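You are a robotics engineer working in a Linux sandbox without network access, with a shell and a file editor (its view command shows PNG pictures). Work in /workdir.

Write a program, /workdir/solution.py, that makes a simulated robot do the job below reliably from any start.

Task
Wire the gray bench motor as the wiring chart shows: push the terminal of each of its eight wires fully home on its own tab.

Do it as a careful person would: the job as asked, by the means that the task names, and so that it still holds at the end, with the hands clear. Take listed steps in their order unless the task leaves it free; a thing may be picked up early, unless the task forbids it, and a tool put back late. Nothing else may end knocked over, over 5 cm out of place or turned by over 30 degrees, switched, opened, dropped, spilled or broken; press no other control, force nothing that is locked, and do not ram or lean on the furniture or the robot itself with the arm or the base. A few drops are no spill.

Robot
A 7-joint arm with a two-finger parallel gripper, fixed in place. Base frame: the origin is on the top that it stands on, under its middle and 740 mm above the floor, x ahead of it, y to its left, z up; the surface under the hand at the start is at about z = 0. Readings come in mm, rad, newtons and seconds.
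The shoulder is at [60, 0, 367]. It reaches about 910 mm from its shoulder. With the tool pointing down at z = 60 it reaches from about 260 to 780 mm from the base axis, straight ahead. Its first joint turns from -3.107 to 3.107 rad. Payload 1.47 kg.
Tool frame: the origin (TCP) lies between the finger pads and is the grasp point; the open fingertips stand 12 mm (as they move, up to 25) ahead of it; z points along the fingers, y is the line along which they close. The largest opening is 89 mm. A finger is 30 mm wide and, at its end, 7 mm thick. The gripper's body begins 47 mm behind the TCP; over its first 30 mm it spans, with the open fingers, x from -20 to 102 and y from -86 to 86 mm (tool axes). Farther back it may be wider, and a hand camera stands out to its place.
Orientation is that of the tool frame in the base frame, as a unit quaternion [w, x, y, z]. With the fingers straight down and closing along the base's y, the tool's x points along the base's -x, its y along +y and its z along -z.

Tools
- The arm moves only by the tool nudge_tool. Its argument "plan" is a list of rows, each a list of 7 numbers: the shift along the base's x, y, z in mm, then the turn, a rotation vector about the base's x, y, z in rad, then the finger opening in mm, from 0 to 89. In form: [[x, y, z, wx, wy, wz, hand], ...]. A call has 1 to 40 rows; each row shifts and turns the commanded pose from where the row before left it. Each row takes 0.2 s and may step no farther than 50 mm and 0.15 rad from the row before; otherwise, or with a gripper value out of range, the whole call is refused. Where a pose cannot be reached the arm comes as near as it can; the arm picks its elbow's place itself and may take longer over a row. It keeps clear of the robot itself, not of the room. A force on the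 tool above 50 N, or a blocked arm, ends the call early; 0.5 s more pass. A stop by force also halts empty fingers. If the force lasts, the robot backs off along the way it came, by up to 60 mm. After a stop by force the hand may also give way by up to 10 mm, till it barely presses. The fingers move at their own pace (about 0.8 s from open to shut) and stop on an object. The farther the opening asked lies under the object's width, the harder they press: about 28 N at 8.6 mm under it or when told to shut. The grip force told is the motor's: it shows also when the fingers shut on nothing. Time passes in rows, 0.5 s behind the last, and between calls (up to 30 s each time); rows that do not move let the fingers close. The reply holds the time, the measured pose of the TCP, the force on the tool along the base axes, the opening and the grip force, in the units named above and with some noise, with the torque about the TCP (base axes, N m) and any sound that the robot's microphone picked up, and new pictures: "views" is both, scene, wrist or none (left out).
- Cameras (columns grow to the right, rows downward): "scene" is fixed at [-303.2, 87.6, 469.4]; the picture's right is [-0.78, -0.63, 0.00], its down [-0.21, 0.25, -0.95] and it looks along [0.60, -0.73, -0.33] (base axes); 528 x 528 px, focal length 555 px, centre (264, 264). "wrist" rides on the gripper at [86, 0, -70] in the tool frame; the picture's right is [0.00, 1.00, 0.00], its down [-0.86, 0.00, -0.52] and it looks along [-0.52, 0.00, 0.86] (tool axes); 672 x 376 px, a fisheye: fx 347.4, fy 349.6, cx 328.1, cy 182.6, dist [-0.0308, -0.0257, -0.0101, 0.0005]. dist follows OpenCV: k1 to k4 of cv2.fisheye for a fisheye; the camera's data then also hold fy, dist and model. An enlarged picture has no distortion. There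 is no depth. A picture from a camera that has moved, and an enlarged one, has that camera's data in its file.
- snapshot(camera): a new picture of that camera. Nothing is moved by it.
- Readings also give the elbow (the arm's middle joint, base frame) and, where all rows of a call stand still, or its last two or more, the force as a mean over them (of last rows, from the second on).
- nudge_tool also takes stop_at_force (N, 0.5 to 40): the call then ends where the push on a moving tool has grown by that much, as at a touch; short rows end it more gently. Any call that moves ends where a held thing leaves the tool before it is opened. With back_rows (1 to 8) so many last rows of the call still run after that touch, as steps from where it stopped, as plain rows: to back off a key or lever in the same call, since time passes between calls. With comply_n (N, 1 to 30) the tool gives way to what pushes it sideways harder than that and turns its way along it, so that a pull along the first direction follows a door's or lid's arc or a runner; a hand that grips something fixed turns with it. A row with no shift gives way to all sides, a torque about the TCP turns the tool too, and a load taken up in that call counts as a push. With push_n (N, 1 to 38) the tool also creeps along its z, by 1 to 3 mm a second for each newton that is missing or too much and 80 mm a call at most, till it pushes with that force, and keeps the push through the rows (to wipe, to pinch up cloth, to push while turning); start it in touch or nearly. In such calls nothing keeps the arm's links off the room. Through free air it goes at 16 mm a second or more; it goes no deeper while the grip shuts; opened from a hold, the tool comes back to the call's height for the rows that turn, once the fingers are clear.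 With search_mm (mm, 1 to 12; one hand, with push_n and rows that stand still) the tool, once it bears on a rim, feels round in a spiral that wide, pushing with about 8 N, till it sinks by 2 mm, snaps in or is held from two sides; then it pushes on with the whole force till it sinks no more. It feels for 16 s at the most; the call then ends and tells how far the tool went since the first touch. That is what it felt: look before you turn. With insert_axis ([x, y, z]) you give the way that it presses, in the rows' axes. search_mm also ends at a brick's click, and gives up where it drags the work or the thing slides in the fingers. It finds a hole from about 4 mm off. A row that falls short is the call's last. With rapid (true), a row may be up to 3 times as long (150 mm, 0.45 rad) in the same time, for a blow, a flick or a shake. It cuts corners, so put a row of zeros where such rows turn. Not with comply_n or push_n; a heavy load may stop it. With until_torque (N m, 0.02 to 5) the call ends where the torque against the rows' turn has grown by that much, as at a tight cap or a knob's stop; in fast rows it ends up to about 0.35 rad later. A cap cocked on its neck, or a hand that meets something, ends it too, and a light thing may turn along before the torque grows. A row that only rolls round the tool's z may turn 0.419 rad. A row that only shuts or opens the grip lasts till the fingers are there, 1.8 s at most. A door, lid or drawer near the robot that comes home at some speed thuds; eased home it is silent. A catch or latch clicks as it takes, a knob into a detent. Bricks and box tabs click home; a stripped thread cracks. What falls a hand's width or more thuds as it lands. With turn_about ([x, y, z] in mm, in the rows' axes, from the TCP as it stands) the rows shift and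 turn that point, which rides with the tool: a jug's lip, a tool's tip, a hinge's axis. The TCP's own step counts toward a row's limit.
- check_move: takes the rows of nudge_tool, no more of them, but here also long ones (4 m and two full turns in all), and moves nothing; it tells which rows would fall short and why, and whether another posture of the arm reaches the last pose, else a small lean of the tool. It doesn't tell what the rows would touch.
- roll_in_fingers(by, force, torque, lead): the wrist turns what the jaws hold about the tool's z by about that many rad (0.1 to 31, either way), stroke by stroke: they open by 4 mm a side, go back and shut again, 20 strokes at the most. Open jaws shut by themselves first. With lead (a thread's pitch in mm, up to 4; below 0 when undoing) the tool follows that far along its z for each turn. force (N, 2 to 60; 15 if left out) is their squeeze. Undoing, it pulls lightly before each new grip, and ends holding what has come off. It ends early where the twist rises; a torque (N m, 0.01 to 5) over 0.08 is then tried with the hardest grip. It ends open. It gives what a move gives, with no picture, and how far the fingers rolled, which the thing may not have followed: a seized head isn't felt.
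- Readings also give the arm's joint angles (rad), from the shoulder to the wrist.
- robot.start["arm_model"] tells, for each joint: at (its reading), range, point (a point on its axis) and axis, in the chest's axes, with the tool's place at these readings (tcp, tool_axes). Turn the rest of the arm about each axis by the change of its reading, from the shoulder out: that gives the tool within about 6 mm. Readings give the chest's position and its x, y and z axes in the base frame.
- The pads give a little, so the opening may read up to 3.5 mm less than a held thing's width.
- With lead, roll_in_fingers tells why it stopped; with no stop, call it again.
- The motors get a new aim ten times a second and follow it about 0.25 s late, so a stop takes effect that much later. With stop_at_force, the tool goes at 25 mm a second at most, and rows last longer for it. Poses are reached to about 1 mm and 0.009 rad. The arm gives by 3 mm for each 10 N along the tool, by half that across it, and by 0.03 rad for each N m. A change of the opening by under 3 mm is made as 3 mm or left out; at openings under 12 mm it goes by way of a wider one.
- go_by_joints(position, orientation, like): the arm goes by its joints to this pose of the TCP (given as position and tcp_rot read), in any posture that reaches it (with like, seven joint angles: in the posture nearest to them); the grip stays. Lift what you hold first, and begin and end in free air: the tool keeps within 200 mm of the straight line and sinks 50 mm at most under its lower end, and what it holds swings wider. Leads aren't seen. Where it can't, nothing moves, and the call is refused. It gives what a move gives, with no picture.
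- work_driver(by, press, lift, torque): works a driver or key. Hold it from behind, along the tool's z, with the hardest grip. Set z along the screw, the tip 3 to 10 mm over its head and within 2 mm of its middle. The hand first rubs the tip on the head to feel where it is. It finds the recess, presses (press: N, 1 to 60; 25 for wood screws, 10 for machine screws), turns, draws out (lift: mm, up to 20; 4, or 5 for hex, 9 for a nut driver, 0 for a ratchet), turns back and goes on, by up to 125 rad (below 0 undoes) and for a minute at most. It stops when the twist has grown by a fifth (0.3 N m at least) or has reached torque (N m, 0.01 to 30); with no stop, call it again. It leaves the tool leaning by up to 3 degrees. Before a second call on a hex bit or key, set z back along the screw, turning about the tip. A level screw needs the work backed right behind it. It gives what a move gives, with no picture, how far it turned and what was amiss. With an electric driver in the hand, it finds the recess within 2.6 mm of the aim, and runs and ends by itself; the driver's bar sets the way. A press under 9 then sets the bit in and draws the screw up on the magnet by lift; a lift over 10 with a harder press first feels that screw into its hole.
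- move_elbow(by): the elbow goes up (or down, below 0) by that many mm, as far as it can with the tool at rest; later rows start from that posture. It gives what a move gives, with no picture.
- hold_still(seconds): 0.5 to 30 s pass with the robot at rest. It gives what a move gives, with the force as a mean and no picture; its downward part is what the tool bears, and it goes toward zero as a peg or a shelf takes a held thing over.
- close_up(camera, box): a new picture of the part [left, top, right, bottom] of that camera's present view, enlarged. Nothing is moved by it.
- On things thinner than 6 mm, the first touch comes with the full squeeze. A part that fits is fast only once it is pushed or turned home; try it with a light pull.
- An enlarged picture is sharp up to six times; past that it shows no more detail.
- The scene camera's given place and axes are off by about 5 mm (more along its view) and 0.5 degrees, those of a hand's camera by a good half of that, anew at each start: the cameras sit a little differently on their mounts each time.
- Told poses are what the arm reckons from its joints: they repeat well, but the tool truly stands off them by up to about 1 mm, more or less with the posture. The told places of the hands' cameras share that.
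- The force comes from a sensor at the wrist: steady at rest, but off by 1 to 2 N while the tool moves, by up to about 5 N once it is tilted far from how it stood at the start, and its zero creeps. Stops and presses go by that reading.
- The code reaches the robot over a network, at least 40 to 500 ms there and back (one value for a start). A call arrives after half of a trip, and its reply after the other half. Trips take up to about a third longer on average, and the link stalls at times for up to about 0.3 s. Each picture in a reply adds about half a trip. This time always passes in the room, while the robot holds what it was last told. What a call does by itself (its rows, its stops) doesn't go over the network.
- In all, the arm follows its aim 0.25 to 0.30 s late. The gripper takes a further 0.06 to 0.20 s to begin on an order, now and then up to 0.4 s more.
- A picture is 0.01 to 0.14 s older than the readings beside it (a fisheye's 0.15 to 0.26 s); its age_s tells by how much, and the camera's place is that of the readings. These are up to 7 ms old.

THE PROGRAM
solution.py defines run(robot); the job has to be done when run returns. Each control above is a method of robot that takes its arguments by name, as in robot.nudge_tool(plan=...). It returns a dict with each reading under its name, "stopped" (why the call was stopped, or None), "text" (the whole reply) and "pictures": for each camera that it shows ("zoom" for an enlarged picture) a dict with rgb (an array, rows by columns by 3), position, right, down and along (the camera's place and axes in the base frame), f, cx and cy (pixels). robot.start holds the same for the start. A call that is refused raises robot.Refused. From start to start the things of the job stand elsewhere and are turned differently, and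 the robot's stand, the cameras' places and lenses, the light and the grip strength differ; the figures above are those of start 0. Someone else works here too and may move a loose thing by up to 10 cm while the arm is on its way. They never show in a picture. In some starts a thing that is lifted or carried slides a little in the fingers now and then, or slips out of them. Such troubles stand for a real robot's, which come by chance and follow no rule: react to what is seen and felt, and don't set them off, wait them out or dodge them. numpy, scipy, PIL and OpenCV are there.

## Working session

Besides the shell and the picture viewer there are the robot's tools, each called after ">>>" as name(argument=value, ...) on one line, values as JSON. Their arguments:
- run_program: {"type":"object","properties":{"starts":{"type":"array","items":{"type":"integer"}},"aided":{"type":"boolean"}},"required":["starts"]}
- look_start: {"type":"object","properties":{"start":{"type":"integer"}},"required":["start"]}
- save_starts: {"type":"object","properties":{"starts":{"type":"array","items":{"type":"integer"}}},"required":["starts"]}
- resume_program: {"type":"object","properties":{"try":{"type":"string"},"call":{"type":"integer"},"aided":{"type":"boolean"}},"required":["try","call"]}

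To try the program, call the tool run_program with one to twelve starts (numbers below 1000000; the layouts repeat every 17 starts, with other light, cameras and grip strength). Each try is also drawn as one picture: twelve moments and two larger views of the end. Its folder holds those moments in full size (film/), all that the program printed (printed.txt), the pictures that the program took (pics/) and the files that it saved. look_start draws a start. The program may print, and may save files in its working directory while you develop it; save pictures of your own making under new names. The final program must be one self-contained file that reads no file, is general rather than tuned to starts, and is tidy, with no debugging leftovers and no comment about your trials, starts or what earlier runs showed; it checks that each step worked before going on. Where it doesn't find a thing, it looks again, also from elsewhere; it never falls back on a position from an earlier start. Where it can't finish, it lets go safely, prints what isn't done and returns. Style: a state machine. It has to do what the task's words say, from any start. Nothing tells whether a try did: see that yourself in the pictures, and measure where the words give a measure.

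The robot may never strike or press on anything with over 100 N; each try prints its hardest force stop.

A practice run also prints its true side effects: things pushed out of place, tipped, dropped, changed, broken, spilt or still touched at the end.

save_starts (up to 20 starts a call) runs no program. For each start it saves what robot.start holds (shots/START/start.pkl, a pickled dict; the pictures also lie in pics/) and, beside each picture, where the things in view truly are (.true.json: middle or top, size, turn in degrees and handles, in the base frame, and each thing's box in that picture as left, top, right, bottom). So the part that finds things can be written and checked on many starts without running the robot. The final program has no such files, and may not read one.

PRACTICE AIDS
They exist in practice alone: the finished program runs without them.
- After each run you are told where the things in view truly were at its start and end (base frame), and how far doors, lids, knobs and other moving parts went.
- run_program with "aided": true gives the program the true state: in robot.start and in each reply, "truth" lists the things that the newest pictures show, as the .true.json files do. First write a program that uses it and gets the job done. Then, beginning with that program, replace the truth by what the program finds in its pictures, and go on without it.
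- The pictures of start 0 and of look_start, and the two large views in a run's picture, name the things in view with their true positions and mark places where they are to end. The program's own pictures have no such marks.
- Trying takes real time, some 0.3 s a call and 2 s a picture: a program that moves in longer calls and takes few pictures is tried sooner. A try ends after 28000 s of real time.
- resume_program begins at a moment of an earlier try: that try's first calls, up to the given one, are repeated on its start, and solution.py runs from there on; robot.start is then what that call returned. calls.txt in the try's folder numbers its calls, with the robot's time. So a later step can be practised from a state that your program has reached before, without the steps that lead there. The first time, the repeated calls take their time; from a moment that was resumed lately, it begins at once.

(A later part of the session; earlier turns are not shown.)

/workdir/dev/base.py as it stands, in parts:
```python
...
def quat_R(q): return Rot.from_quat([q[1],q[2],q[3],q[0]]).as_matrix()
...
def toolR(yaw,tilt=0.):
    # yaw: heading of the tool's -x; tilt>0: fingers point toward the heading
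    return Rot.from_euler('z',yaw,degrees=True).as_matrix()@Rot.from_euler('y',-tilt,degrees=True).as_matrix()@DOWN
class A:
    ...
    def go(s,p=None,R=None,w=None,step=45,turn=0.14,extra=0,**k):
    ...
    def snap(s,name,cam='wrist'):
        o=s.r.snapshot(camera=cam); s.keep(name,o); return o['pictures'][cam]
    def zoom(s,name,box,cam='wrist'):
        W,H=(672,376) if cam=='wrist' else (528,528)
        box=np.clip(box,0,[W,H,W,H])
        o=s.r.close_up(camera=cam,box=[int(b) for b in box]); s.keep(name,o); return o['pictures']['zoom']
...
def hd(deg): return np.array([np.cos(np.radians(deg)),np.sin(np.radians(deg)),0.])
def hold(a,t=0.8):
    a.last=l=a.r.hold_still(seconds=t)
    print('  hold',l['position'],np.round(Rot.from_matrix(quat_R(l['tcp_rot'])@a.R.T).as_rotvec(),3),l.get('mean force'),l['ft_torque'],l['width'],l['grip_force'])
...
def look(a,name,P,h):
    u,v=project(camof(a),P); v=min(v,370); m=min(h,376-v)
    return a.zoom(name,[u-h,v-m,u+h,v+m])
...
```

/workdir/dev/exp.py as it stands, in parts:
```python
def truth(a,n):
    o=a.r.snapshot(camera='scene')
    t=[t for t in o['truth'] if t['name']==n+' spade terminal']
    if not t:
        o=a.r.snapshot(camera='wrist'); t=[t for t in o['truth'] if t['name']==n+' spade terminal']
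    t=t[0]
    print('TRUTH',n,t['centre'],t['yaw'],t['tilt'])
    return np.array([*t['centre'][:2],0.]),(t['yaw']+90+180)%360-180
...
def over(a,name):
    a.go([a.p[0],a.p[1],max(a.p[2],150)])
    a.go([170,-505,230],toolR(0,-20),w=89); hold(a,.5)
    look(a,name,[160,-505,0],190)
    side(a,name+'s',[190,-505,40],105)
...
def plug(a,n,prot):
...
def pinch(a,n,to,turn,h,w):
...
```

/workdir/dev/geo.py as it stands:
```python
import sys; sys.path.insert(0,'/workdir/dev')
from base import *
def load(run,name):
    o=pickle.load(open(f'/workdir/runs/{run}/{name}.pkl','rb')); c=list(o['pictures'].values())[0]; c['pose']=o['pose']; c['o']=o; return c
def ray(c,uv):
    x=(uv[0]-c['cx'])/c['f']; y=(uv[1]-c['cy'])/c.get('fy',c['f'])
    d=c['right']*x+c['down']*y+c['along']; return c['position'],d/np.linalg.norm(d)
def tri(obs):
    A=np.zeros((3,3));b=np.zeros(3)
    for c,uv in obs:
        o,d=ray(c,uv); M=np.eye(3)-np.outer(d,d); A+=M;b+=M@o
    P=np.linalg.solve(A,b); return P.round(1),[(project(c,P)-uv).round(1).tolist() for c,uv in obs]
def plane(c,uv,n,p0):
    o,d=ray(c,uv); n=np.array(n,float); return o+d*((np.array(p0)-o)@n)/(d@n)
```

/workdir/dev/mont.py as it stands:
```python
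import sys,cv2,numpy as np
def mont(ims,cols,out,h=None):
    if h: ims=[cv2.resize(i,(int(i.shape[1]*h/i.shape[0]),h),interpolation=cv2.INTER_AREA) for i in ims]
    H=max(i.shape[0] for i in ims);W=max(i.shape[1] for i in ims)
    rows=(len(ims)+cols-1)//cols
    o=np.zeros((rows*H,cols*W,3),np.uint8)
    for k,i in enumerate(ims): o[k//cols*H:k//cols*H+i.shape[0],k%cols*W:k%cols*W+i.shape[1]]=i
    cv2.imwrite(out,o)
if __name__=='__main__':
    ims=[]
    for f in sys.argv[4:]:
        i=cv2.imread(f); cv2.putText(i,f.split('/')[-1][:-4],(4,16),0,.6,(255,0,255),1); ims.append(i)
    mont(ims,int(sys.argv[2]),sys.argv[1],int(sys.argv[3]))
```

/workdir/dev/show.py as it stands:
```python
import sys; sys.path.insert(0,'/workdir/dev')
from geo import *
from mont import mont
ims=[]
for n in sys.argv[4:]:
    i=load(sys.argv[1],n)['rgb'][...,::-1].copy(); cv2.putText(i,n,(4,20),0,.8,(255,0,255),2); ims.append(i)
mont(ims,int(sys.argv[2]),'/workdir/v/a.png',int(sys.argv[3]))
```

```bash
cd /workdir; head -16 runs/011_start0/printed.txt | cut -c1-130; python3 dev/show.py 011_start0 4 400 white_f0 white_f1 white_f2 o1 red_f0 red_f1 red_f2 o1s
```

```text
go [ 180. -480.  150.] -> [180.3, -479.9, 150.4] [0.002 0.    0.002] [-0.2, 0.1, -0.2] 88.8 0.1 
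TRUTH white [210.0, -454.0, 3.0] 175.0 90
go [ 201.4 -453.2   58.8] -> [201.6, -453.5, 58.9] [-0.003  0.002 -0.001] [-0.1, -0.1, 0.1] 34.4 0.0 
go [ 201.4 -453.2   33.8] -> [201.8, -454.5, 34.6] [-0.003  0.002  0.001] [0.2, 0.1, 0.1] 34.4 0.1 
go [ 201.4 -453.2   28.4] -> [201.4, -454.0, 28.5] [-0.003  0.002 -0.001] [-0.1, -0.3, 0.1] 34.4 0.0 
  hold [201.3, -453.7, 28.2] [-0.003  0.004 -0.001] [-0.16, -0.15, -0.02] [0.03, -0.01, 0.0] 34.4 0.1
go [ 201.4 -453.2   28.4] -> [201.6, -453.5, 28.4] [ 0.001 -0.     0.001] [0.0, -0.3, 0.2] 26.9 13.3 
  hold [201.6, -453.5, 28.4] [ 0.001 -0.     0.001] [0.04, -0.17, 0.3] [0.0, 0.01, 0.0] 26.9 12.7
go [ 201.4 -453.2   40.4] -> [201.4, -453.8, 40.9] [ 0.001 -0.     0.001] [-0.4, 0.1, -0.1] 21.6 0.0 stopped in row 3: the held th
TRUTH white [210.0, -456.0, 3.0] 175.0 90
go [ 179.6 -442.2   40.4] -> [179.5, -442.3, 40.5] [-0.001 -0.001 -0.001] [-0.5, -0.2, 0.0] 21.6 0.1 
go [ 179.6 -442.2   28.9] -> [179.4, -442.3, 29.1] [ 0.001  0.001 -0.001] [-0.3, -0.1, 0.0] 21.6 0.1 
TRUTH white [210.0, -456.0, 3.0] 175.0 90
go [ 179.6 -442.2   28.9] -> [179.5, -442.2, 29.1] [ 0.001  0.001 -0.001] [0.0, -0.1, 0.0] 32.3 0.0 
go [ 179.6 -442.2   63.9] -> [179.6, -441.6, 64.1] [-0.001 -0.001 -0.001] [0.3, 0.0, -0.2] 32.3 0.1 
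  hold [179.6, -441.8, 63.9] [ 0.001  0.001 -0.001] [0.08, -0.11, -0.08] [0.03, 0.02, 0.0] 32.3 0.1
```

View /workdir/v/a.png

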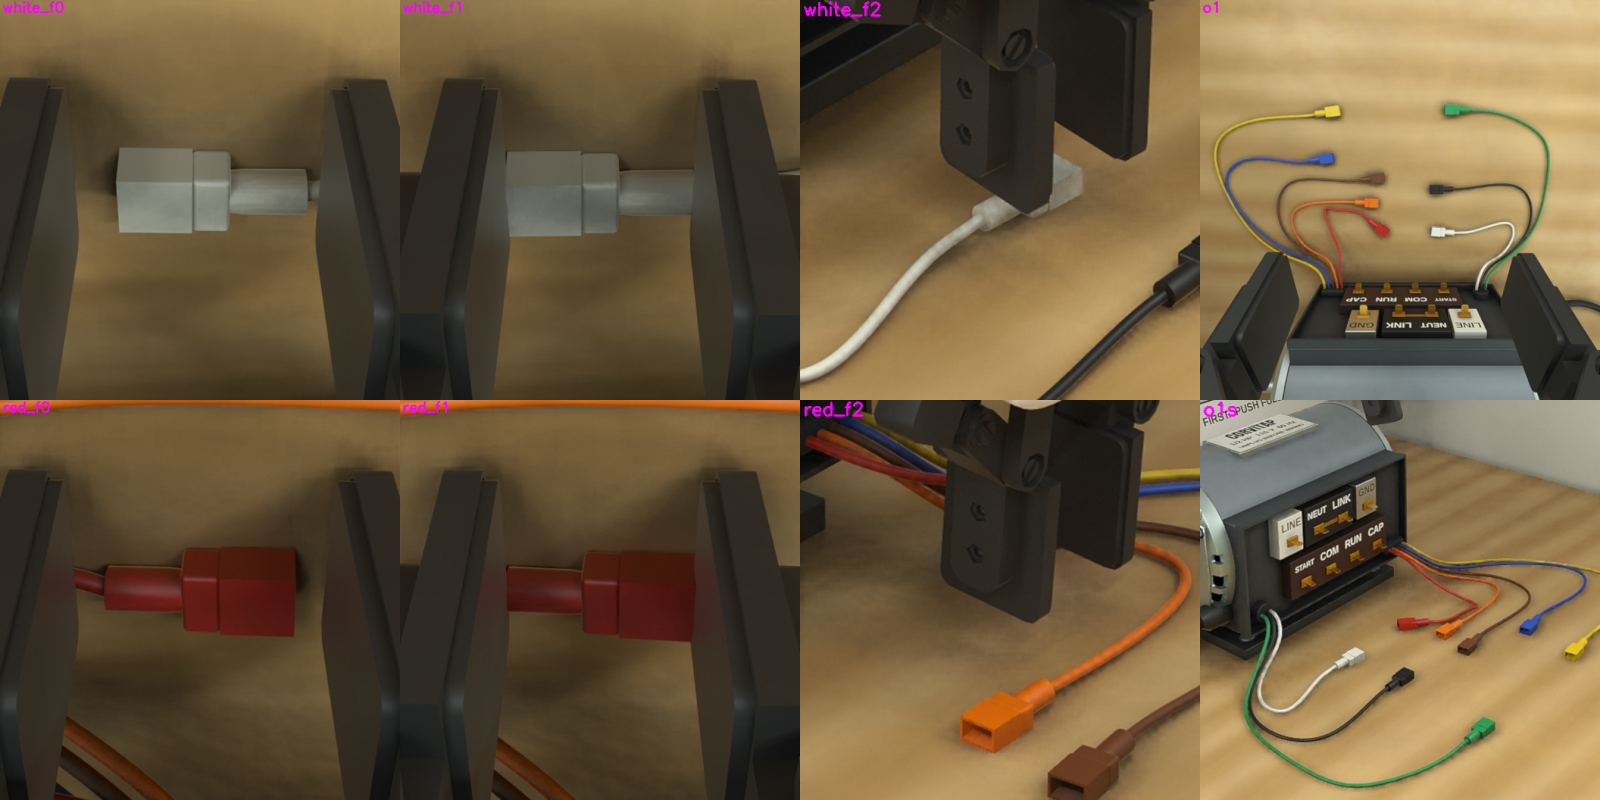

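```bash
cd /workdir; cat dev/base.py dev/exp.py > solution.py; cat >> solution.py <<'EOF'
def run(robot):
    a=A(robot)
    a.go([205,-454,90],toolR(0),w=35)
    pinch(a,'white',[200,-440],55,2.2,22)
    over(a,'o1')
    for i,n in enumerate('red orange brown yellow'.split()):
        plug(a,n,24.5)
        over(a,f'o{i+2}')
EOF
```

```text
(no output)
```

>>> resume_program(try="011_start0", call=44, aided=true)

```text
start 0: the program ran to its end; ended at 226 s after 186 calls; force stops 0; side effects: none; picture: runs/012_start0/film.png
truly, at the start (base frame, mm): white motor wire middle [225.0, -399.0, 12.0]; white spade terminal middle [210.0, -454.0, 3.0], turned 175.0 degrees; black motor wire middle [198.0, -386.0, 9.0]; black spade terminal middle [158.0, -458.0, 3.0], turned -179.0 degrees; green motor wire middle [160.0, -368.0, 8.0]; green spade terminal middle [70.0, -444.0, 3.0], turned 180.0 degrees; red motor wire middle [234.0, -612.0, 17.0]; red spade terminal middle [210.0, -589.0, 3.0], turned 0.0 degrees; orange motor wire middle [209.0, -605.0, 10.0]; orange spade terminal middle [176.0, -545.0, 3.0], turned -1.0 degrees; brown motor wire middle [192.0, -615.0, 8.0]; brown spade terminal middle [145.0, -538.0, 3.0], turned 6.0 degrees; blue motor wire middle [184.0, -657.0, 7.0]; blue spade terminal middle [123.0, -596.0, 3.0], turned 8.0 degrees; yellow motor wire middle [161.0, -667.0, 6.0]; yellow spade terminal middle [72.0, -587.0, 3.0], turned 7.0 degrees
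truly, at the end (base frame, mm): white motor wire middle [220.0, -397.0, 12.0]; white spade terminal middle [204.0, -447.0, 4.0], turned -162.0 degrees; black motor wire middle [198.0, -386.0, 9.0]; black spade terminal middle [158.0, -458.0, 3.0], turned -179.0 degrees; green motor wire middle [160.0, -368.0, 8.0]; green spade terminal middle [70.0, -444.0, 3.0], turned 180.0 degrees; red motor wire middle [209.0, -580.0, 14.0]; red spade terminal middle [202.0, -538.0, 4.0], turned -36.0 degrees; orange motor wire middle [208.0, -577.0, 28.0]; orange spade terminal middle [246.0, -551.0, 56.0], turned -90.0 degrees; brown motor wire middle [200.0, -555.0, 24.0]; brown spade terminal middle [246.0, -491.0, 56.0], turned -90.0 degrees; blue motor wire middle [183.0, -657.0, 7.0]; blue spade terminal middle [123.0, -596.0, 3.0], turned 7.0 degrees; yellow motor wire middle [183.0, -553.0, 16.0]; yellow spade terminal middle [246.0, -461.0, 56.0], turned -90.0 degrees
 73.3 -597.9   22. ] -> [74.0, -597.4, 24.7] [ 0.003  0.    -0.002] [-0.2, 0.1, 0.3] 19.1 0.1 stopped in row 8: the force on the tool changed by as much a
go [  74.  -597.4   25.3] -> [74.0, -597.4, 24.7] [0. 0. 0.] [-0.1, 0.2, 0.2] 19.1 0.0 
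  hold [74.0, -597.4, 24.7] [0. 0. 0.] [-0.14, 0.24, 0.13] [0.0, -0.02, -0.01] 19.1 0.0
go [  74.  -597.4   25.3] -> [73.9, -597.3, 25.5] [0. 0. 0.] [-0.3, -0.1, 0.1] 10.5 28.2 
go [  74.  -597.4   50.3] -> [73.7, -597.8, 50.2] [0. 0. 0.] [-0.4, -0.1, -0.3] 10.5 27.7 
  hold [73.8, -597.5, 49.7] [0. 0. 0.] [-0.39, 0.08, -0.32] [0.01, -0.08, -0.01] 10.5 28.2
go [  74.  -597.4  106. ] -> [74.0, -597.3, 106.2] [0. 0. 0.] [-0.2, -0.2, 0.0] 10.5 27.4 
go [ 185. -460.  106.] -> [184.5, -460.0, 106.3] [-0.002  0.004  0.002] [-0.2, -0.2, 0.1] 10.7 28.0 
go [ 213.  -460.   103.5] -> [212.7, -458.9, 103.5] [0.    0.004 0.   ] [-0.2, 0.4, -0.3] 10.7 28.2 
  hold [213.1, -459.2, 103.3] [0.    0.004 0.   ] [-0.35, -0.04, -0.3] [0.0, -0.05, -0.01] 10.5 27.3
go [ 219.  -460.    78.5] -> [218.8, -459.8, 79.2] [-0.002  0.004  0.   ] [-0.3, -0.2, -0.5] 10.5 27.7 
  hold [218.7, -459.5, 79.2] [0.    0.004 0.   ] [-0.32, -0.16, -0.43] [0.03, -0.08, -0.01] 10.5 27.6
go [ 235.  -460.5   77.8] -> [228.3, -459.7, 78.5] [ 0.004  0.01  -0.004] [-11.5, 3.5, 5.6] 10.7 28.1 
go [ 238.5 -459.4   78.9] -> [229.8, -459.7, 78.3] [ 0.006  0.018 -0.012] [-13.6, 0.9, 1.6] 10.7 28.0 
go [ 242.  -459.2   79.2] -> [233.7, -459.8, 78.1] [ 0.004  0.014 -0.006] [-12.2, 0.3, 1.1] 10.5 27.8 
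HEARD snap [0.0, 0.24, -0.02]
go [ 233.7 -459.8   78.1] -> [233.8, -459.9, 78.2] [0.002 0.004 0.002] [-1.4, -0.1, 0.0] 10.5 28.1 
go [ 230.7 -459.8   78.1] -> [233.7, -459.8, 78.2] [0.    0.    0.004] [3.0, -1.4, -1.7] 10.5 27.8 
go [ 233.7 -459.8   78.1] -> [233.6, -459.8, 78.1] [ 0.    -0.002  0.004] [-0.1, 0.1, 0.0] 17.6 0.1 
go [ 230.7 -459.8   90.1] -> [230.6, -459.5, 90.5] [ 0.    -0.002  0.004] [-0.3, -0.2, -0.2] 17.6 0.0 
go [ 200.7 -459.8  110.1] -> [200.8, -458.5, 109.8] [ 0.    -0.002  0.004] [-0.2, 0.0, 0.1] 17.6 0.1 
  hold [201.1, -459.4, 109.7] [ 0.    -0.002  0.004] [-0.32, -0.18, -0.21] [0.03, -0.05, -0.01] 17.6 0.0
TRUTH yellow [246.0, -461.0, 56.0] -90.0 91
go [ 200.7 -459.8  150. ] -> [200.8, -459.2, 150.2] [0.    0.002 0.004] [-0.1, -0.4, 0.5] 17.6 0.1 
go [ 170. -505.  230.] -> [170.4, -504.3, 230.1] [0.001 0.003 0.004] [-0.6, -0.1, -1.0] 88.4 0.1 
  hold [170.6, -504.3, 230.4] [-0.002  0.005  0.002] [-0.32, -0.17, -0.46] [0.04, -0.02, -0.02] 88.4 0.1
```

```bash
cd /workdir; grep -B1 -E "TRUTH|HEARD|stopped" runs/012_start0/printed.txt | grep -v -E "^--|hold" | cut -c1-120; python3 dev/show.py 012_start0 4 480 o1 o2 o4 o5 o1s o2s o4s o5s
```

```text
go [ 205. -454.   90.] -> [204.9, -453.8, 89.7] [ 0.002 -0.002  0.002] [0.4, 0.1, 0.0] 35.3 0.0 
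TRUTH white [210.0, -456.0, 3.0] 175.0 90
go [ 201.4 -455.2   38. ] -> [201.3, -454.7, 37.3] [ 0.005 -0.     0.005] [-0.2, 0.3, -0.1] 27.5 15.6 
TRUTH white [210.0, -456.0, 17.0] 175.0 102
go [ 194.4 -446.6   26.5] -> [193.7, -446.5, 26.4] [0.004 0.001 0.004] [-0.3, 0.4, 1.3] 27.5 16.6 
TRUTH white [199.0, -441.0, 6.0] -130.0 102
TRUTH white [204.0, -447.0, 4.0] -162.0 94
TRUTH red [204.0, -533.0, 4.0] -37.0 91
go [ 197.4 -541.8   28. ] -> [197.8, -541.6, 31.1] [-0.001  0.006  0.001] [-1.0, 3.4, 7.2] 19.5 1.5 
go [ 197.4 -541.8   22. ] -> [197.8, -541.6, 31.2] [0.    0.004 0.004] [-0.6, 0.6, 1.3] 19.1 0.2 stopped in row 3: the f
TRUTH red [205.0, -535.0, 4.0] -38.0 92
TRUTH orange [173.0, -546.0, 3.0] -1.0 90
go [ 172.8 -557.    28. ] -> [172.0, -556.4, 28.2] [-0.    -0.003  0.   ] [-0.1, -0.1, -0.3] 19.1 0.0 
go [ 172.8 -557.    22. ] -> [172.7, -556.9, 27.1] [-0.    -0.003  0.   ] [-0.2, 0.2, 0.9] 19.1 0.0 stopped in row 7: th
go [ 252.5 -547.6   80.5] -> [234.4, -549.8, 79.3] [ 0.002  0.03  -0.02 ] [-19.9, 1.4, 2.6] 10.7 28.3 
HEARD snap [0.06, 0.46, 0.03]
TRUTH orange [246.0, -551.0, 56.0] -90.0 93
TRUTH brown [145.0, -538.0, 3.0] 6.0 90
go [ 146.1 -548.9   28. ] -> [147.4, -549.6, 28.1] [-0.001 -0.004 -0.003] [-0.1, -0.1, -0.2] 19.1 0.1 
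go [ 146.1 -548.9   22. ] -> [147.0, -549.3, 24.9] [ 0.    -0.003 -0.003] [-0.1, 0.2, 0.3] 19.1 0.1 stopped in row 9: th
go [ 245.5 -488.2   79.7] -> [233.7, -489.8, 78.2] [ 0.008  0.014 -0.014] [-14.0, -0.3, 0.6] 10.7 28.1 
HEARD snap [-0.01, 0.25, -0.02]
TRUTH brown [246.0, -491.0, 56.0] -90.0 91
TRUTH yellow [72.0, -587.0, 3.0] 7.0 90
go [  73.3 -597.9   28. ] -> [73.4, -597.8, 27.4] [ 0.003  0.    -0.002] [-0.6, -0.3, 0.0] 19.1 0.0 
go [  73.3 -597.9   22. ] -> [74.0, -597.4, 24.7] [ 0.003  0.    -0.002] [-0.2, 0.1, 0.3] 19.1 0.1 stopped in row 8: the
go [ 242.  -459.2   79.2] -> [233.7, -459.8, 78.1] [ 0.004  0.014 -0.006] [-12.2, 0.3, 1.1] 10.5 27.8 
HEARD snap [0.0, 0.24, -0.02]
TRUTH yellow [246.0, -461.0, 56.0] -90.0 91
```

View /workdir/v/a.png

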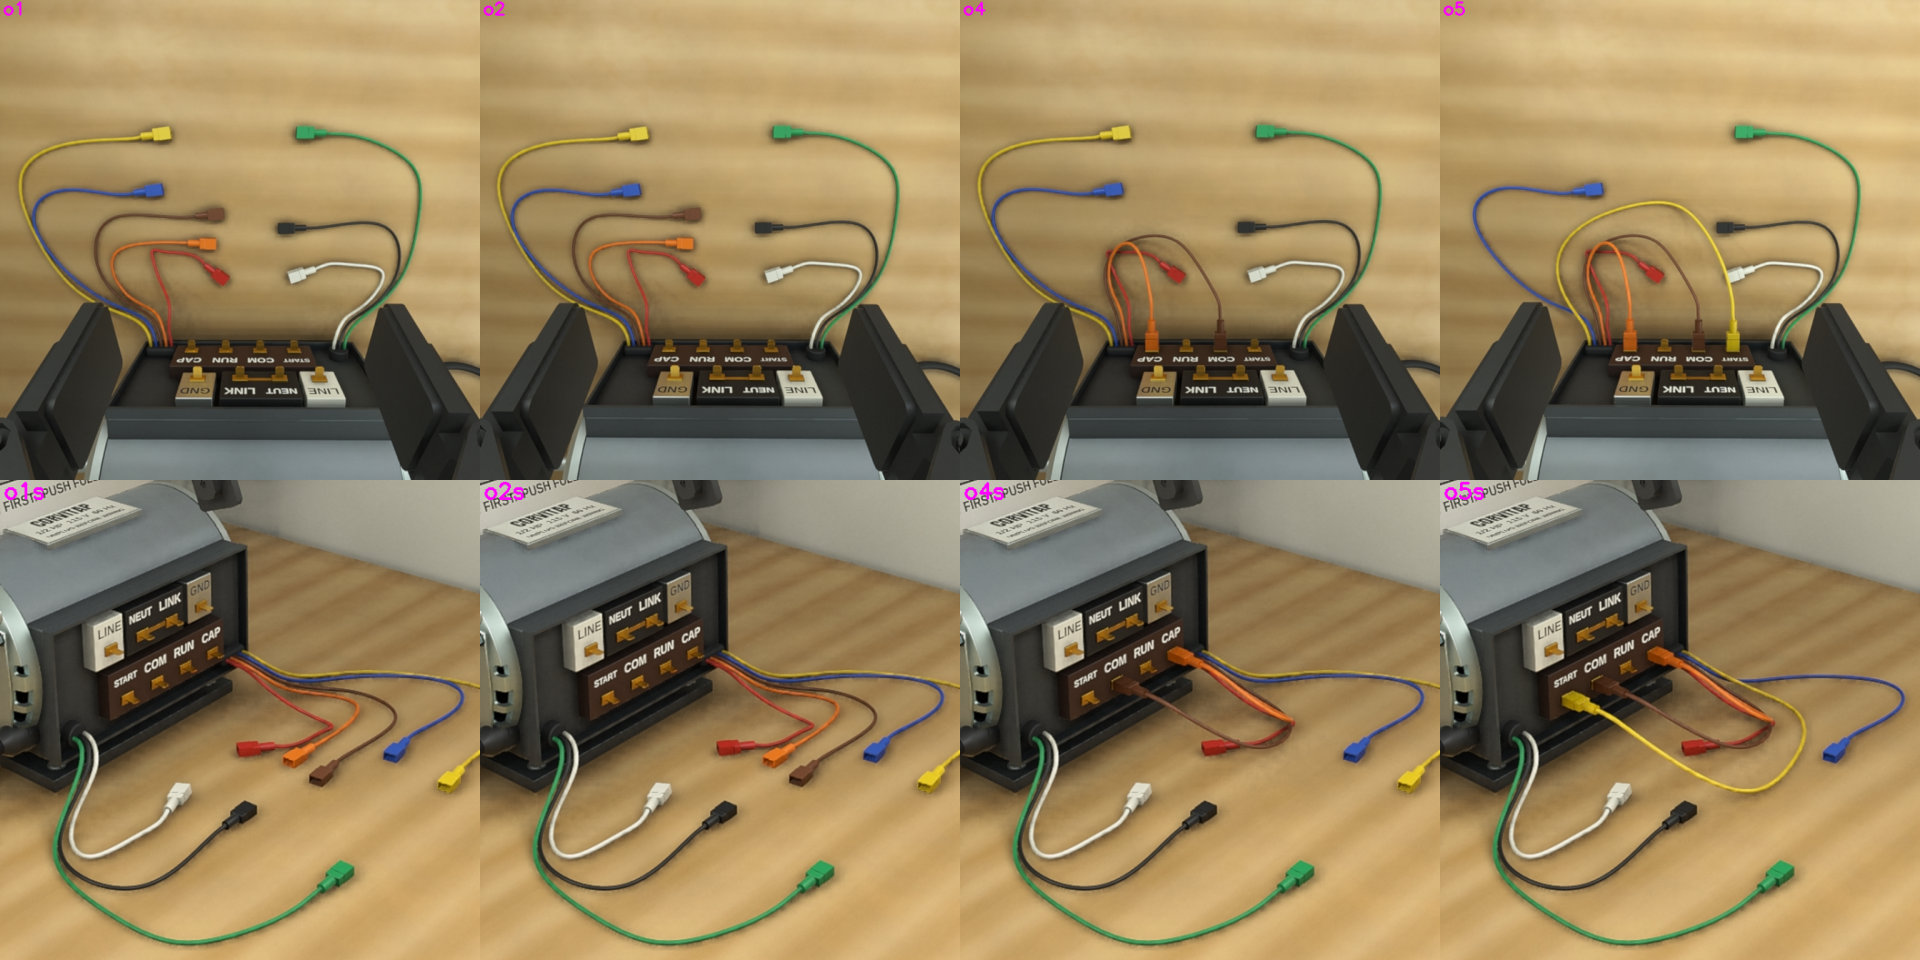

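```bash
cd /workdir; cat dev/base.py dev/exp.py > solution.py; cat >> solution.py <<'EOF'
def pinch(a,n,to,turn,h,w,tag,lift=3):
    T,H=truth(a,n); yaw=H-90*np.sign(H)
    R=toolR(yaw,4); off=np.array([-8,0,24.3])
    P=lambda T,z,R:np.array([T[0],T[1],z])-R@off
    a.go(P(T,35,R),R,w=35)
    a.go(P(T,10,R))
    a.go(P(T,h,R),step=2)
    a.go(w=w)
    a.go(P(T,h+lift,R),step=5)
    R=toolR(turn,4)
    a.go(P(to,h+lift,R),R,step=10,turn=.08); hold(a,1)
    a.go(P(to,h+.5,R),step=4); truth(a,n)
    a.go(w=33); truth(a,n)
    a.go(a.p+[0,0,60]); hold(a,1)
    truth(a,n); look(a,tag,[*to,0],130)
def run(robot):
    a=A(robot)
    a.go([200,-480,250])
    a.go([290,-465,120],w=35)
    pinch(a,'white',[285,-445],0,2.2,22,'a')
    pinch(a,'white',[270,-430],0,2.2,22,'b')
    pinch(a,'red',[285,-505],0,2.2,22,'c',12)
    pinch(a,'red',[280,-485],15,2.2,22,'d')
    a.go([270,-505,230],toolR(0,-20),w=89); hold(a,.5)
    look(a,'o',[260,-505,0],190)
    # slide across wires
    a.go([215,-440,60],toolR(90),w=17)
    a.go([215,-440,28])
    a.go([215,-440,22],step=.5,stop_at_force=3)
    a.go(a.p+[0,0,.8])
    for i in range(4): a.go(a.p+[0,20,0],step=5)
    a.go(a.p+[0,0,60])
    a.go([270,-505,230],toolR(0,-20),w=89); hold(a,.5)
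    look(a,'o2',[260,-505,0],190)
EOF
```

```text
(no output)
```

>>> run_program(starts=[15], aided=true)

```text
start 15: the program ran to its end; ended at 95 s after 82 calls; force stops 5, the hardest at 50 N; side effects: none; picture: runs/013_start15/film.png
truly, at the start (base frame, mm): white motor wire middle [319.0, -406.0, 12.0]; white spade terminal middle [313.0, -465.0, 3.0], turned -174.0 degrees; black motor wire middle [291.0, -382.0, 9.0]; black spade terminal middle [239.0, -449.0, 3.0], turned -178.0 degrees; green motor wire middle [266.0, -374.0, 7.0]; green spade terminal middle [191.0, -461.0, 3.0], turned -175.0 degrees; red motor wire middle [341.0, -612.0, 21.0]; red spade terminal middle [335.0, -584.0, 3.0], turned 0.0 degrees; orange motor wire middle [314.0, -611.0, 10.0]; orange spade terminal middle [280.0, -557.0, 3.0], turned 5.0 degrees; brown motor wire middle [294.0, -618.0, 8.0]; brown spade terminal middle [249.0, -544.0, 3.0], turned 0.0 degrees; blue motor wire middle [280.0, -655.0, 7.0]; blue spade terminal middle [222.0, -593.0, 3.0], turned 3.0 degrees; yellow motor wire middle [253.0, -637.0, 7.0]; yellow spade terminal middle [183.0, -527.0, 3.0], turned 2.0 degrees
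truly, at the end (base frame, mm): white motor wire middle [317.0, -392.0, 12.0]; white spade terminal middle [268.0, -434.0, 4.0], turned 151.0 degrees; black motor wire middle [292.0, -382.0, 9.0]; black spade terminal middle [239.0, -449.0, 3.0], turned -178.0 degrees; green motor wire middle [266.0, -361.0, 7.0]; green spade terminal middle [190.0, -434.0, 3.0], turned -173.0 degrees; red motor wire middle [316.0, -561.0, 13.0]; red spade terminal middle [342.0, -534.0, 6.0], turned -64.0 degrees; orange motor wire middle [306.0, -602.0, 9.0]; orange spade terminal middle [274.0, -546.0, 3.0], turned -1.0 degrees; brown motor wire middle [292.0, -616.0, 8.0]; brown spade terminal middle [249.0, -544.0, 3.0], turned 0.0 degrees; blue motor wire middle [283.0, -655.0, 7.0]; blue spade terminal middle [222.0, -593.0, 3.0], turned 3.0 degrees; yellow motor wire middle [255.0, -637.0, 6.0]; yellow spade terminal middle [183.0, -527.0, 3.0], turned 2.0 degrees
in row 1: the force on the tool passed its limit at 
go [ 337.8 -525.3   25.9] -> [311.2, -533.9, 39.6] [-0.006 -0.048  0.009] [-2.3, 1.1, 1.9] 35.5 0.1 stopped in row 18: the force on the tool passed its limit at
go [ 311.2 -533.9   39.6] -> [309.8, -533.9, 39.7] [-0.001  0.014 -0.011] [0.2, -0.5, 0.2] 21.5 0.0 
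go [ 337.8 -525.3   28.9] -> [316.1, -535.4, 37.5] [-0.008 -0.041 -0.012] [-28.6, 2.3, 15.9] 21.5 0.1 
go [ 270.7 -487.5   28.9] -> [317.5, -533.2, 40.0] [ 0.055 -0.065 -0.959] [-2.4, 0.9, 4.3] 21.5 0.1 stopped in row 5: the force on the tool passed its limit at 
  hold [316.8, -533.1, 39.7] [-0.008  0.007  0.   ] [-0.05, -0.05, 0.35] [0.02, 0.01, 0.01] 21.5 0.0
go [ 270.7 -487.5   26.4] -> [269.5, -487.6, 27.8] [-0.009  0.005  0.002] [1.0, -1.1, 2.1] 21.5 0.0 
TRUTH red [342.0, -534.0, 6.0] -64.0 103
go [ 270.7 -487.5   26.4] -> [269.5, -487.4, 26.6] [-0.008  0.007  0.002] [1.0, 0.4, 2.2] 32.8 0.0 
TRUTH red [342.0, -534.0, 6.0] -64.0 103
go [ 270.7 -487.5   86.4] -> [269.3, -487.2, 86.1] [-0.01   0.008 -0.   ] [-0.2, -0.2, 0.2] 32.8 0.1 
  hold [269.4, -487.3, 85.9] [-0.008  0.007  0.002] [-0.15, -0.2, 0.16] [0.03, 0.0, 0.02] 32.8 0.0
TRUTH red [342.0, -534.0, 6.0] -64.0 103
go [ 270. -505.  230.] -> [267.9, -504.7, 229.9] [-0.008  0.003  0.001] [0.1, 1.0, 0.6] 88.8 0.1 
  hold [268.0, -504.8, 230.0] [-0.006  0.003  0.001] [0.07, 0.99, 0.6] [-0.16, -0.02, 0.05] 88.8 0.1
go [ 215. -440.   60.] -> [213.8, -440.3, 59.3] [-0.001 -0.01   0.007] [0.1, 0.1, 0.4] 16.5 0.1 
go [ 215. -440.   28.] -> [213.4, -439.7, 27.2] [-0.001 -0.01   0.003] [-0.1, 0.1, 0.4] 16.5 0.1 
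go [ 215. -440.   22.] -> [213.1, -440.0, 25.6] [-0.001 -0.01   0.003] [0.0, 0.4, 0.6] 16.5 0.1 stopped in row 6: the force on the tool changed by as much a
go [ 213.1 -440.    26.4] -> [213.2, -440.1, 26.3] [0. 0. 0.] [-0.1, 0.4, 0.1] 16.5 0.0 
go [ 213.1 -420.    26.4] -> [213.3, -419.6, 26.0] [0. 0. 0.] [0.1, 0.2, 0.0] 16.5 0.1 
go [ 213.1 -400.    26.4] -> [213.2, -399.8, 26.4] [0. 0. 0.] [-0.2, 0.4, 0.1] 16.5 0.1 
go [ 213.1 -380.    26.4] -> [213.3, -380.0, 26.6] [0. 0. 0.] [0.1, 0.2, 0.4] 16.5 0.0 
go [ 213.1 -360.    26.4] -> [213.3, -360.5, 26.5] [-0.003 -0.    -0.   ] [0.0, -0.5, 1.4] 16.5 0.0 
go [ 213.1 -360.    86.4] -> [212.8, -359.1, 85.6] [0. 0. 0.] [0.3, 0.1, 0.0] 16.5 0.1 
go [ 270. -505.  230.] -> [269.2, -504.7, 230.6] [ 0.001 -0.001 -0.006] [0.1, 1.0, 0.1] 88.8 0.1 
  hold [270.0, -504.7, 230.2] [ 0.002 -0.001 -0.002] [-0.01, 1.02, 0.29] [-0.15, -0.02, 0.06] 88.8 0.0
```

```bash
cd /workdir; grep -E "TRUTH|HEARD|stopped|hold" runs/013_start15/printed.txt | cut -c1-120; python3 dev/show.py 013_start15 3 480 a b o c d o2
```

```text
TRUTH white [313.0, -465.0, 3.0] -174.0 90
  hold [275.5, -444.4, 28.9] [-0.    -0.     0.006] [0.18, -0.11, 0.05] [0.01, 0.03, 0.01] 27.5 23.4
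TRUTH white [285.0, -445.0, 6.0] -180.0 102
TRUTH white [284.0, -443.0, 5.0] 176.0 100
  hold [275.1, -444.4, 86.2] [-0.    -0.     0.002] [0.13, 0.15, -0.25] [-0.03, 0.02, 0.0] 32.5 0.1
TRUTH white [284.0, -447.0, 4.0] 160.0 94
TRUTH white [284.0, -447.0, 4.0] 160.0 94
  hold [260.6, -429.7, 29.5] [-0.002 -0.     0.002] [0.35, -0.17, 0.1] [0.04, 0.05, 0.01] 27.5 21.1
TRUTH white [270.0, -430.0, 6.0] 180.0 102
TRUTH white [268.0, -428.0, 5.0] 171.0 100
  hold [260.6, -430.0, 86.7] [-0.002 -0.     0.002] [0.2, -0.07, 0.0] [0.01, 0.03, 0.0] 32.8 0.0
TRUTH white [268.0, -434.0, 4.0] 151.0 95
TRUTH red [335.0, -584.0, 3.0] 0.0 90
go [ 325.3 -584.    33.7] -> [324.9, -583.3, 41.4] [ 0.002 -0.004  0.002] [-0.2, 0.1, 1.6] 35.5 0.1 stopped in row 1: th
  hold [276.0, -505.2, 37.5] [ 0. -0.  0.] [-0.12, -0.19, 0.2] [0.02, -0.02, -0.01] 21.5 0.0
TRUTH red [342.0, -534.0, 6.0] -64.0 103
TRUTH red [342.0, -534.0, 6.0] -64.0 103
  hold [276.1, -504.8, 86.0] [ 0. -0.  0.] [0.03, 0.0, 0.24] [0.0, 0.02, 0.0] 32.8 0.1
TRUTH red [342.0, -534.0, 6.0] -64.0 103
TRUTH red [342.0, -534.0, 6.0] -64.0 103
go [ 337.8 -525.3   58.7] -> [308.3, -522.0, 61.7] [ 0.001 -0.018  0.223] [-0.8, 0.1, 0.2] 35.5 0.1 stopped in row 8: th
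go [ 337.8 -525.3   33.7] -> [308.2, -526.1, 57.2] [ 0.002  0.004 -0.   ] [-0.2, 0.2, 0.5] 35.5 0.1 stopped in row 1: th
go [ 337.8 -525.3   25.9] -> [311.2, -533.9, 39.6] [-0.006 -0.048  0.009] [-2.3, 1.1, 1.9] 35.5 0.1 stopped in row 18: t
go [ 270.7 -487.5   28.9] -> [317.5, -533.2, 40.0] [ 0.055 -0.065 -0.959] [-2.4, 0.9, 4.3] 21.5 0.1 stopped in row 5: th
  hold [316.8, -533.1, 39.7] [-0.008  0.007  0.   ] [-0.05, -0.05, 0.35] [0.02, 0.01, 0.01] 21.5 0.0
TRUTH red [342.0, -534.0, 6.0] -64.0 103
TRUTH red [342.0, -534.0, 6.0] -64.0 103
  hold [269.4, -487.3, 85.9] [-0.008  0.007  0.002] [-0.15, -0.2, 0.16] [0.03, 0.0, 0.02] 32.8 0.0
TRUTH red [342.0, -534.0, 6.0] -64.0 103
  hold [268.0, -504.8, 230.0] [-0.006  0.003  0.001] [0.07, 0.99, 0.6] [-0.16, -0.02, 0.05] 88.8 0.1
go [ 215. -440.   22.] -> [213.1, -440.0, 25.6] [-0.001 -0.01   0.003] [0.0, 0.4, 0.6] 16.5 0.1 stopped in row 6: the fo
  hold [270.0, -504.7, 230.2] [ 0.002 -0.001 -0.002] [-0.01, 1.02, 0.29] [-0.15, -0.02, 0.06] 88.8 0.0
```

View /workdir/v/a.png

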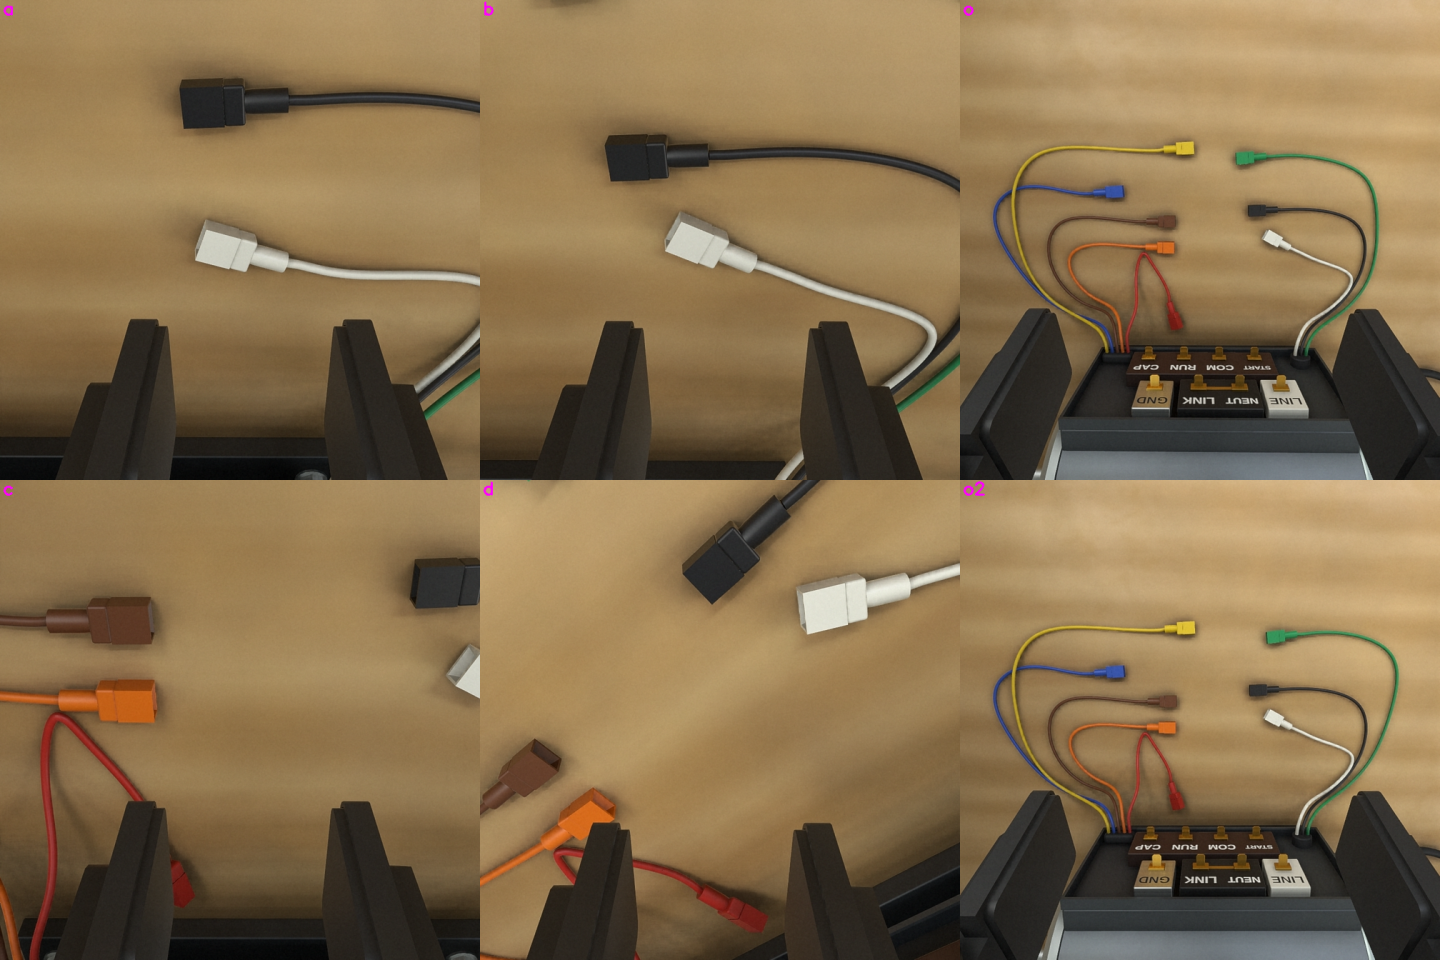

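```bash
cd /workdir; cat >> dev/exp.py <<'EOF'
def motor_truth(robot):
    T={t['name']:t for t in robot.start['truth']}
    w=np.array(max(T['white motor wire']['corners'],key=lambda p:p[2])); r=np.array(max(T['red motor wire']['corners'],key=lambda p:p[2]))
    d=w-r; H=round(np.degrees(np.arctan2(d[1],d[0]))-90)
    o=w-4.5*hd(H)-82.5*hd(H+90); o[2]=0
    return T,H,(lambda X,Y,Z:o+X*hd(H)+Y*hd(H+90)+[0,0,Z])
def camof(a):
    R=quat_R(a.last['tcp_rot']); c=dict(a.r.start['pictures']['wrist'])
    c.update(position=np.array(a.last['position'])+R@[86,0,-70],right=R@[0,1,0],down=R@[-.856,0,-.517],along=R@[-.517,0,.856]); return c
EOF
cat dev/base.py dev/exp.py > solution.py; cat >> solution.py <<'EOF'
def run(robot):
    a=A(robot); T,H,M=motor_truth(robot)
    a.go(M(-200,0,300),toolR(H,45)); hold(a,.5)
    a.snap('chart0'); look(a,'chart',M(190,0,270),150)
    a.go(M(-90,0,230),toolR(H,-20)); hold(a,.6)
    a.snap('over0'); look(a,'over',M(-100,0,0),190)
    a.zoom('fing89',[328-200,200,328+200,376])
    a.go(M(-75,0,130),toolR(H,0))
    a.go(M(-45,0,100),toolR(H,0)); hold(a,.6)
    look(a,'board',M(0,0,77),135)
    a.go(M(-100,0,110),w=17)
    for n in ('orange','brown','yellow','black','green'):
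        t=T[n+' spade terminal']; P=np.array(t['centre']); h=H+(t['yaw']+90-H+180)%360-180
        if n=='black': a.go(M(-110,0,100),toolR(H))
        a.go(P-11*hd(h)+[0,0,70],toolR(h)); hold(a,.6); print(a.last['joint angles'],a.last['elbow'])
        look(a,n,P,45)
        if n=='orange': look(a,'red',T['red spade terminal']['centre'],45)
        if n=='yellow': look(a,'blue',T['blue spade terminal']['centre'],45); a.zoom('fing17',[328-85,195,328+85,365])
        if n=='black': look(a,'white',T['white spade terminal']['centre'],45)
    for y in (-90,-110,-130):
        a.go(M(-95,75,45),toolR(H+y)); print(a.last['joint angles'],a.last['elbow'],a.last['text'].split('\n')[-1])
EOF
```

```text
(no output)
```

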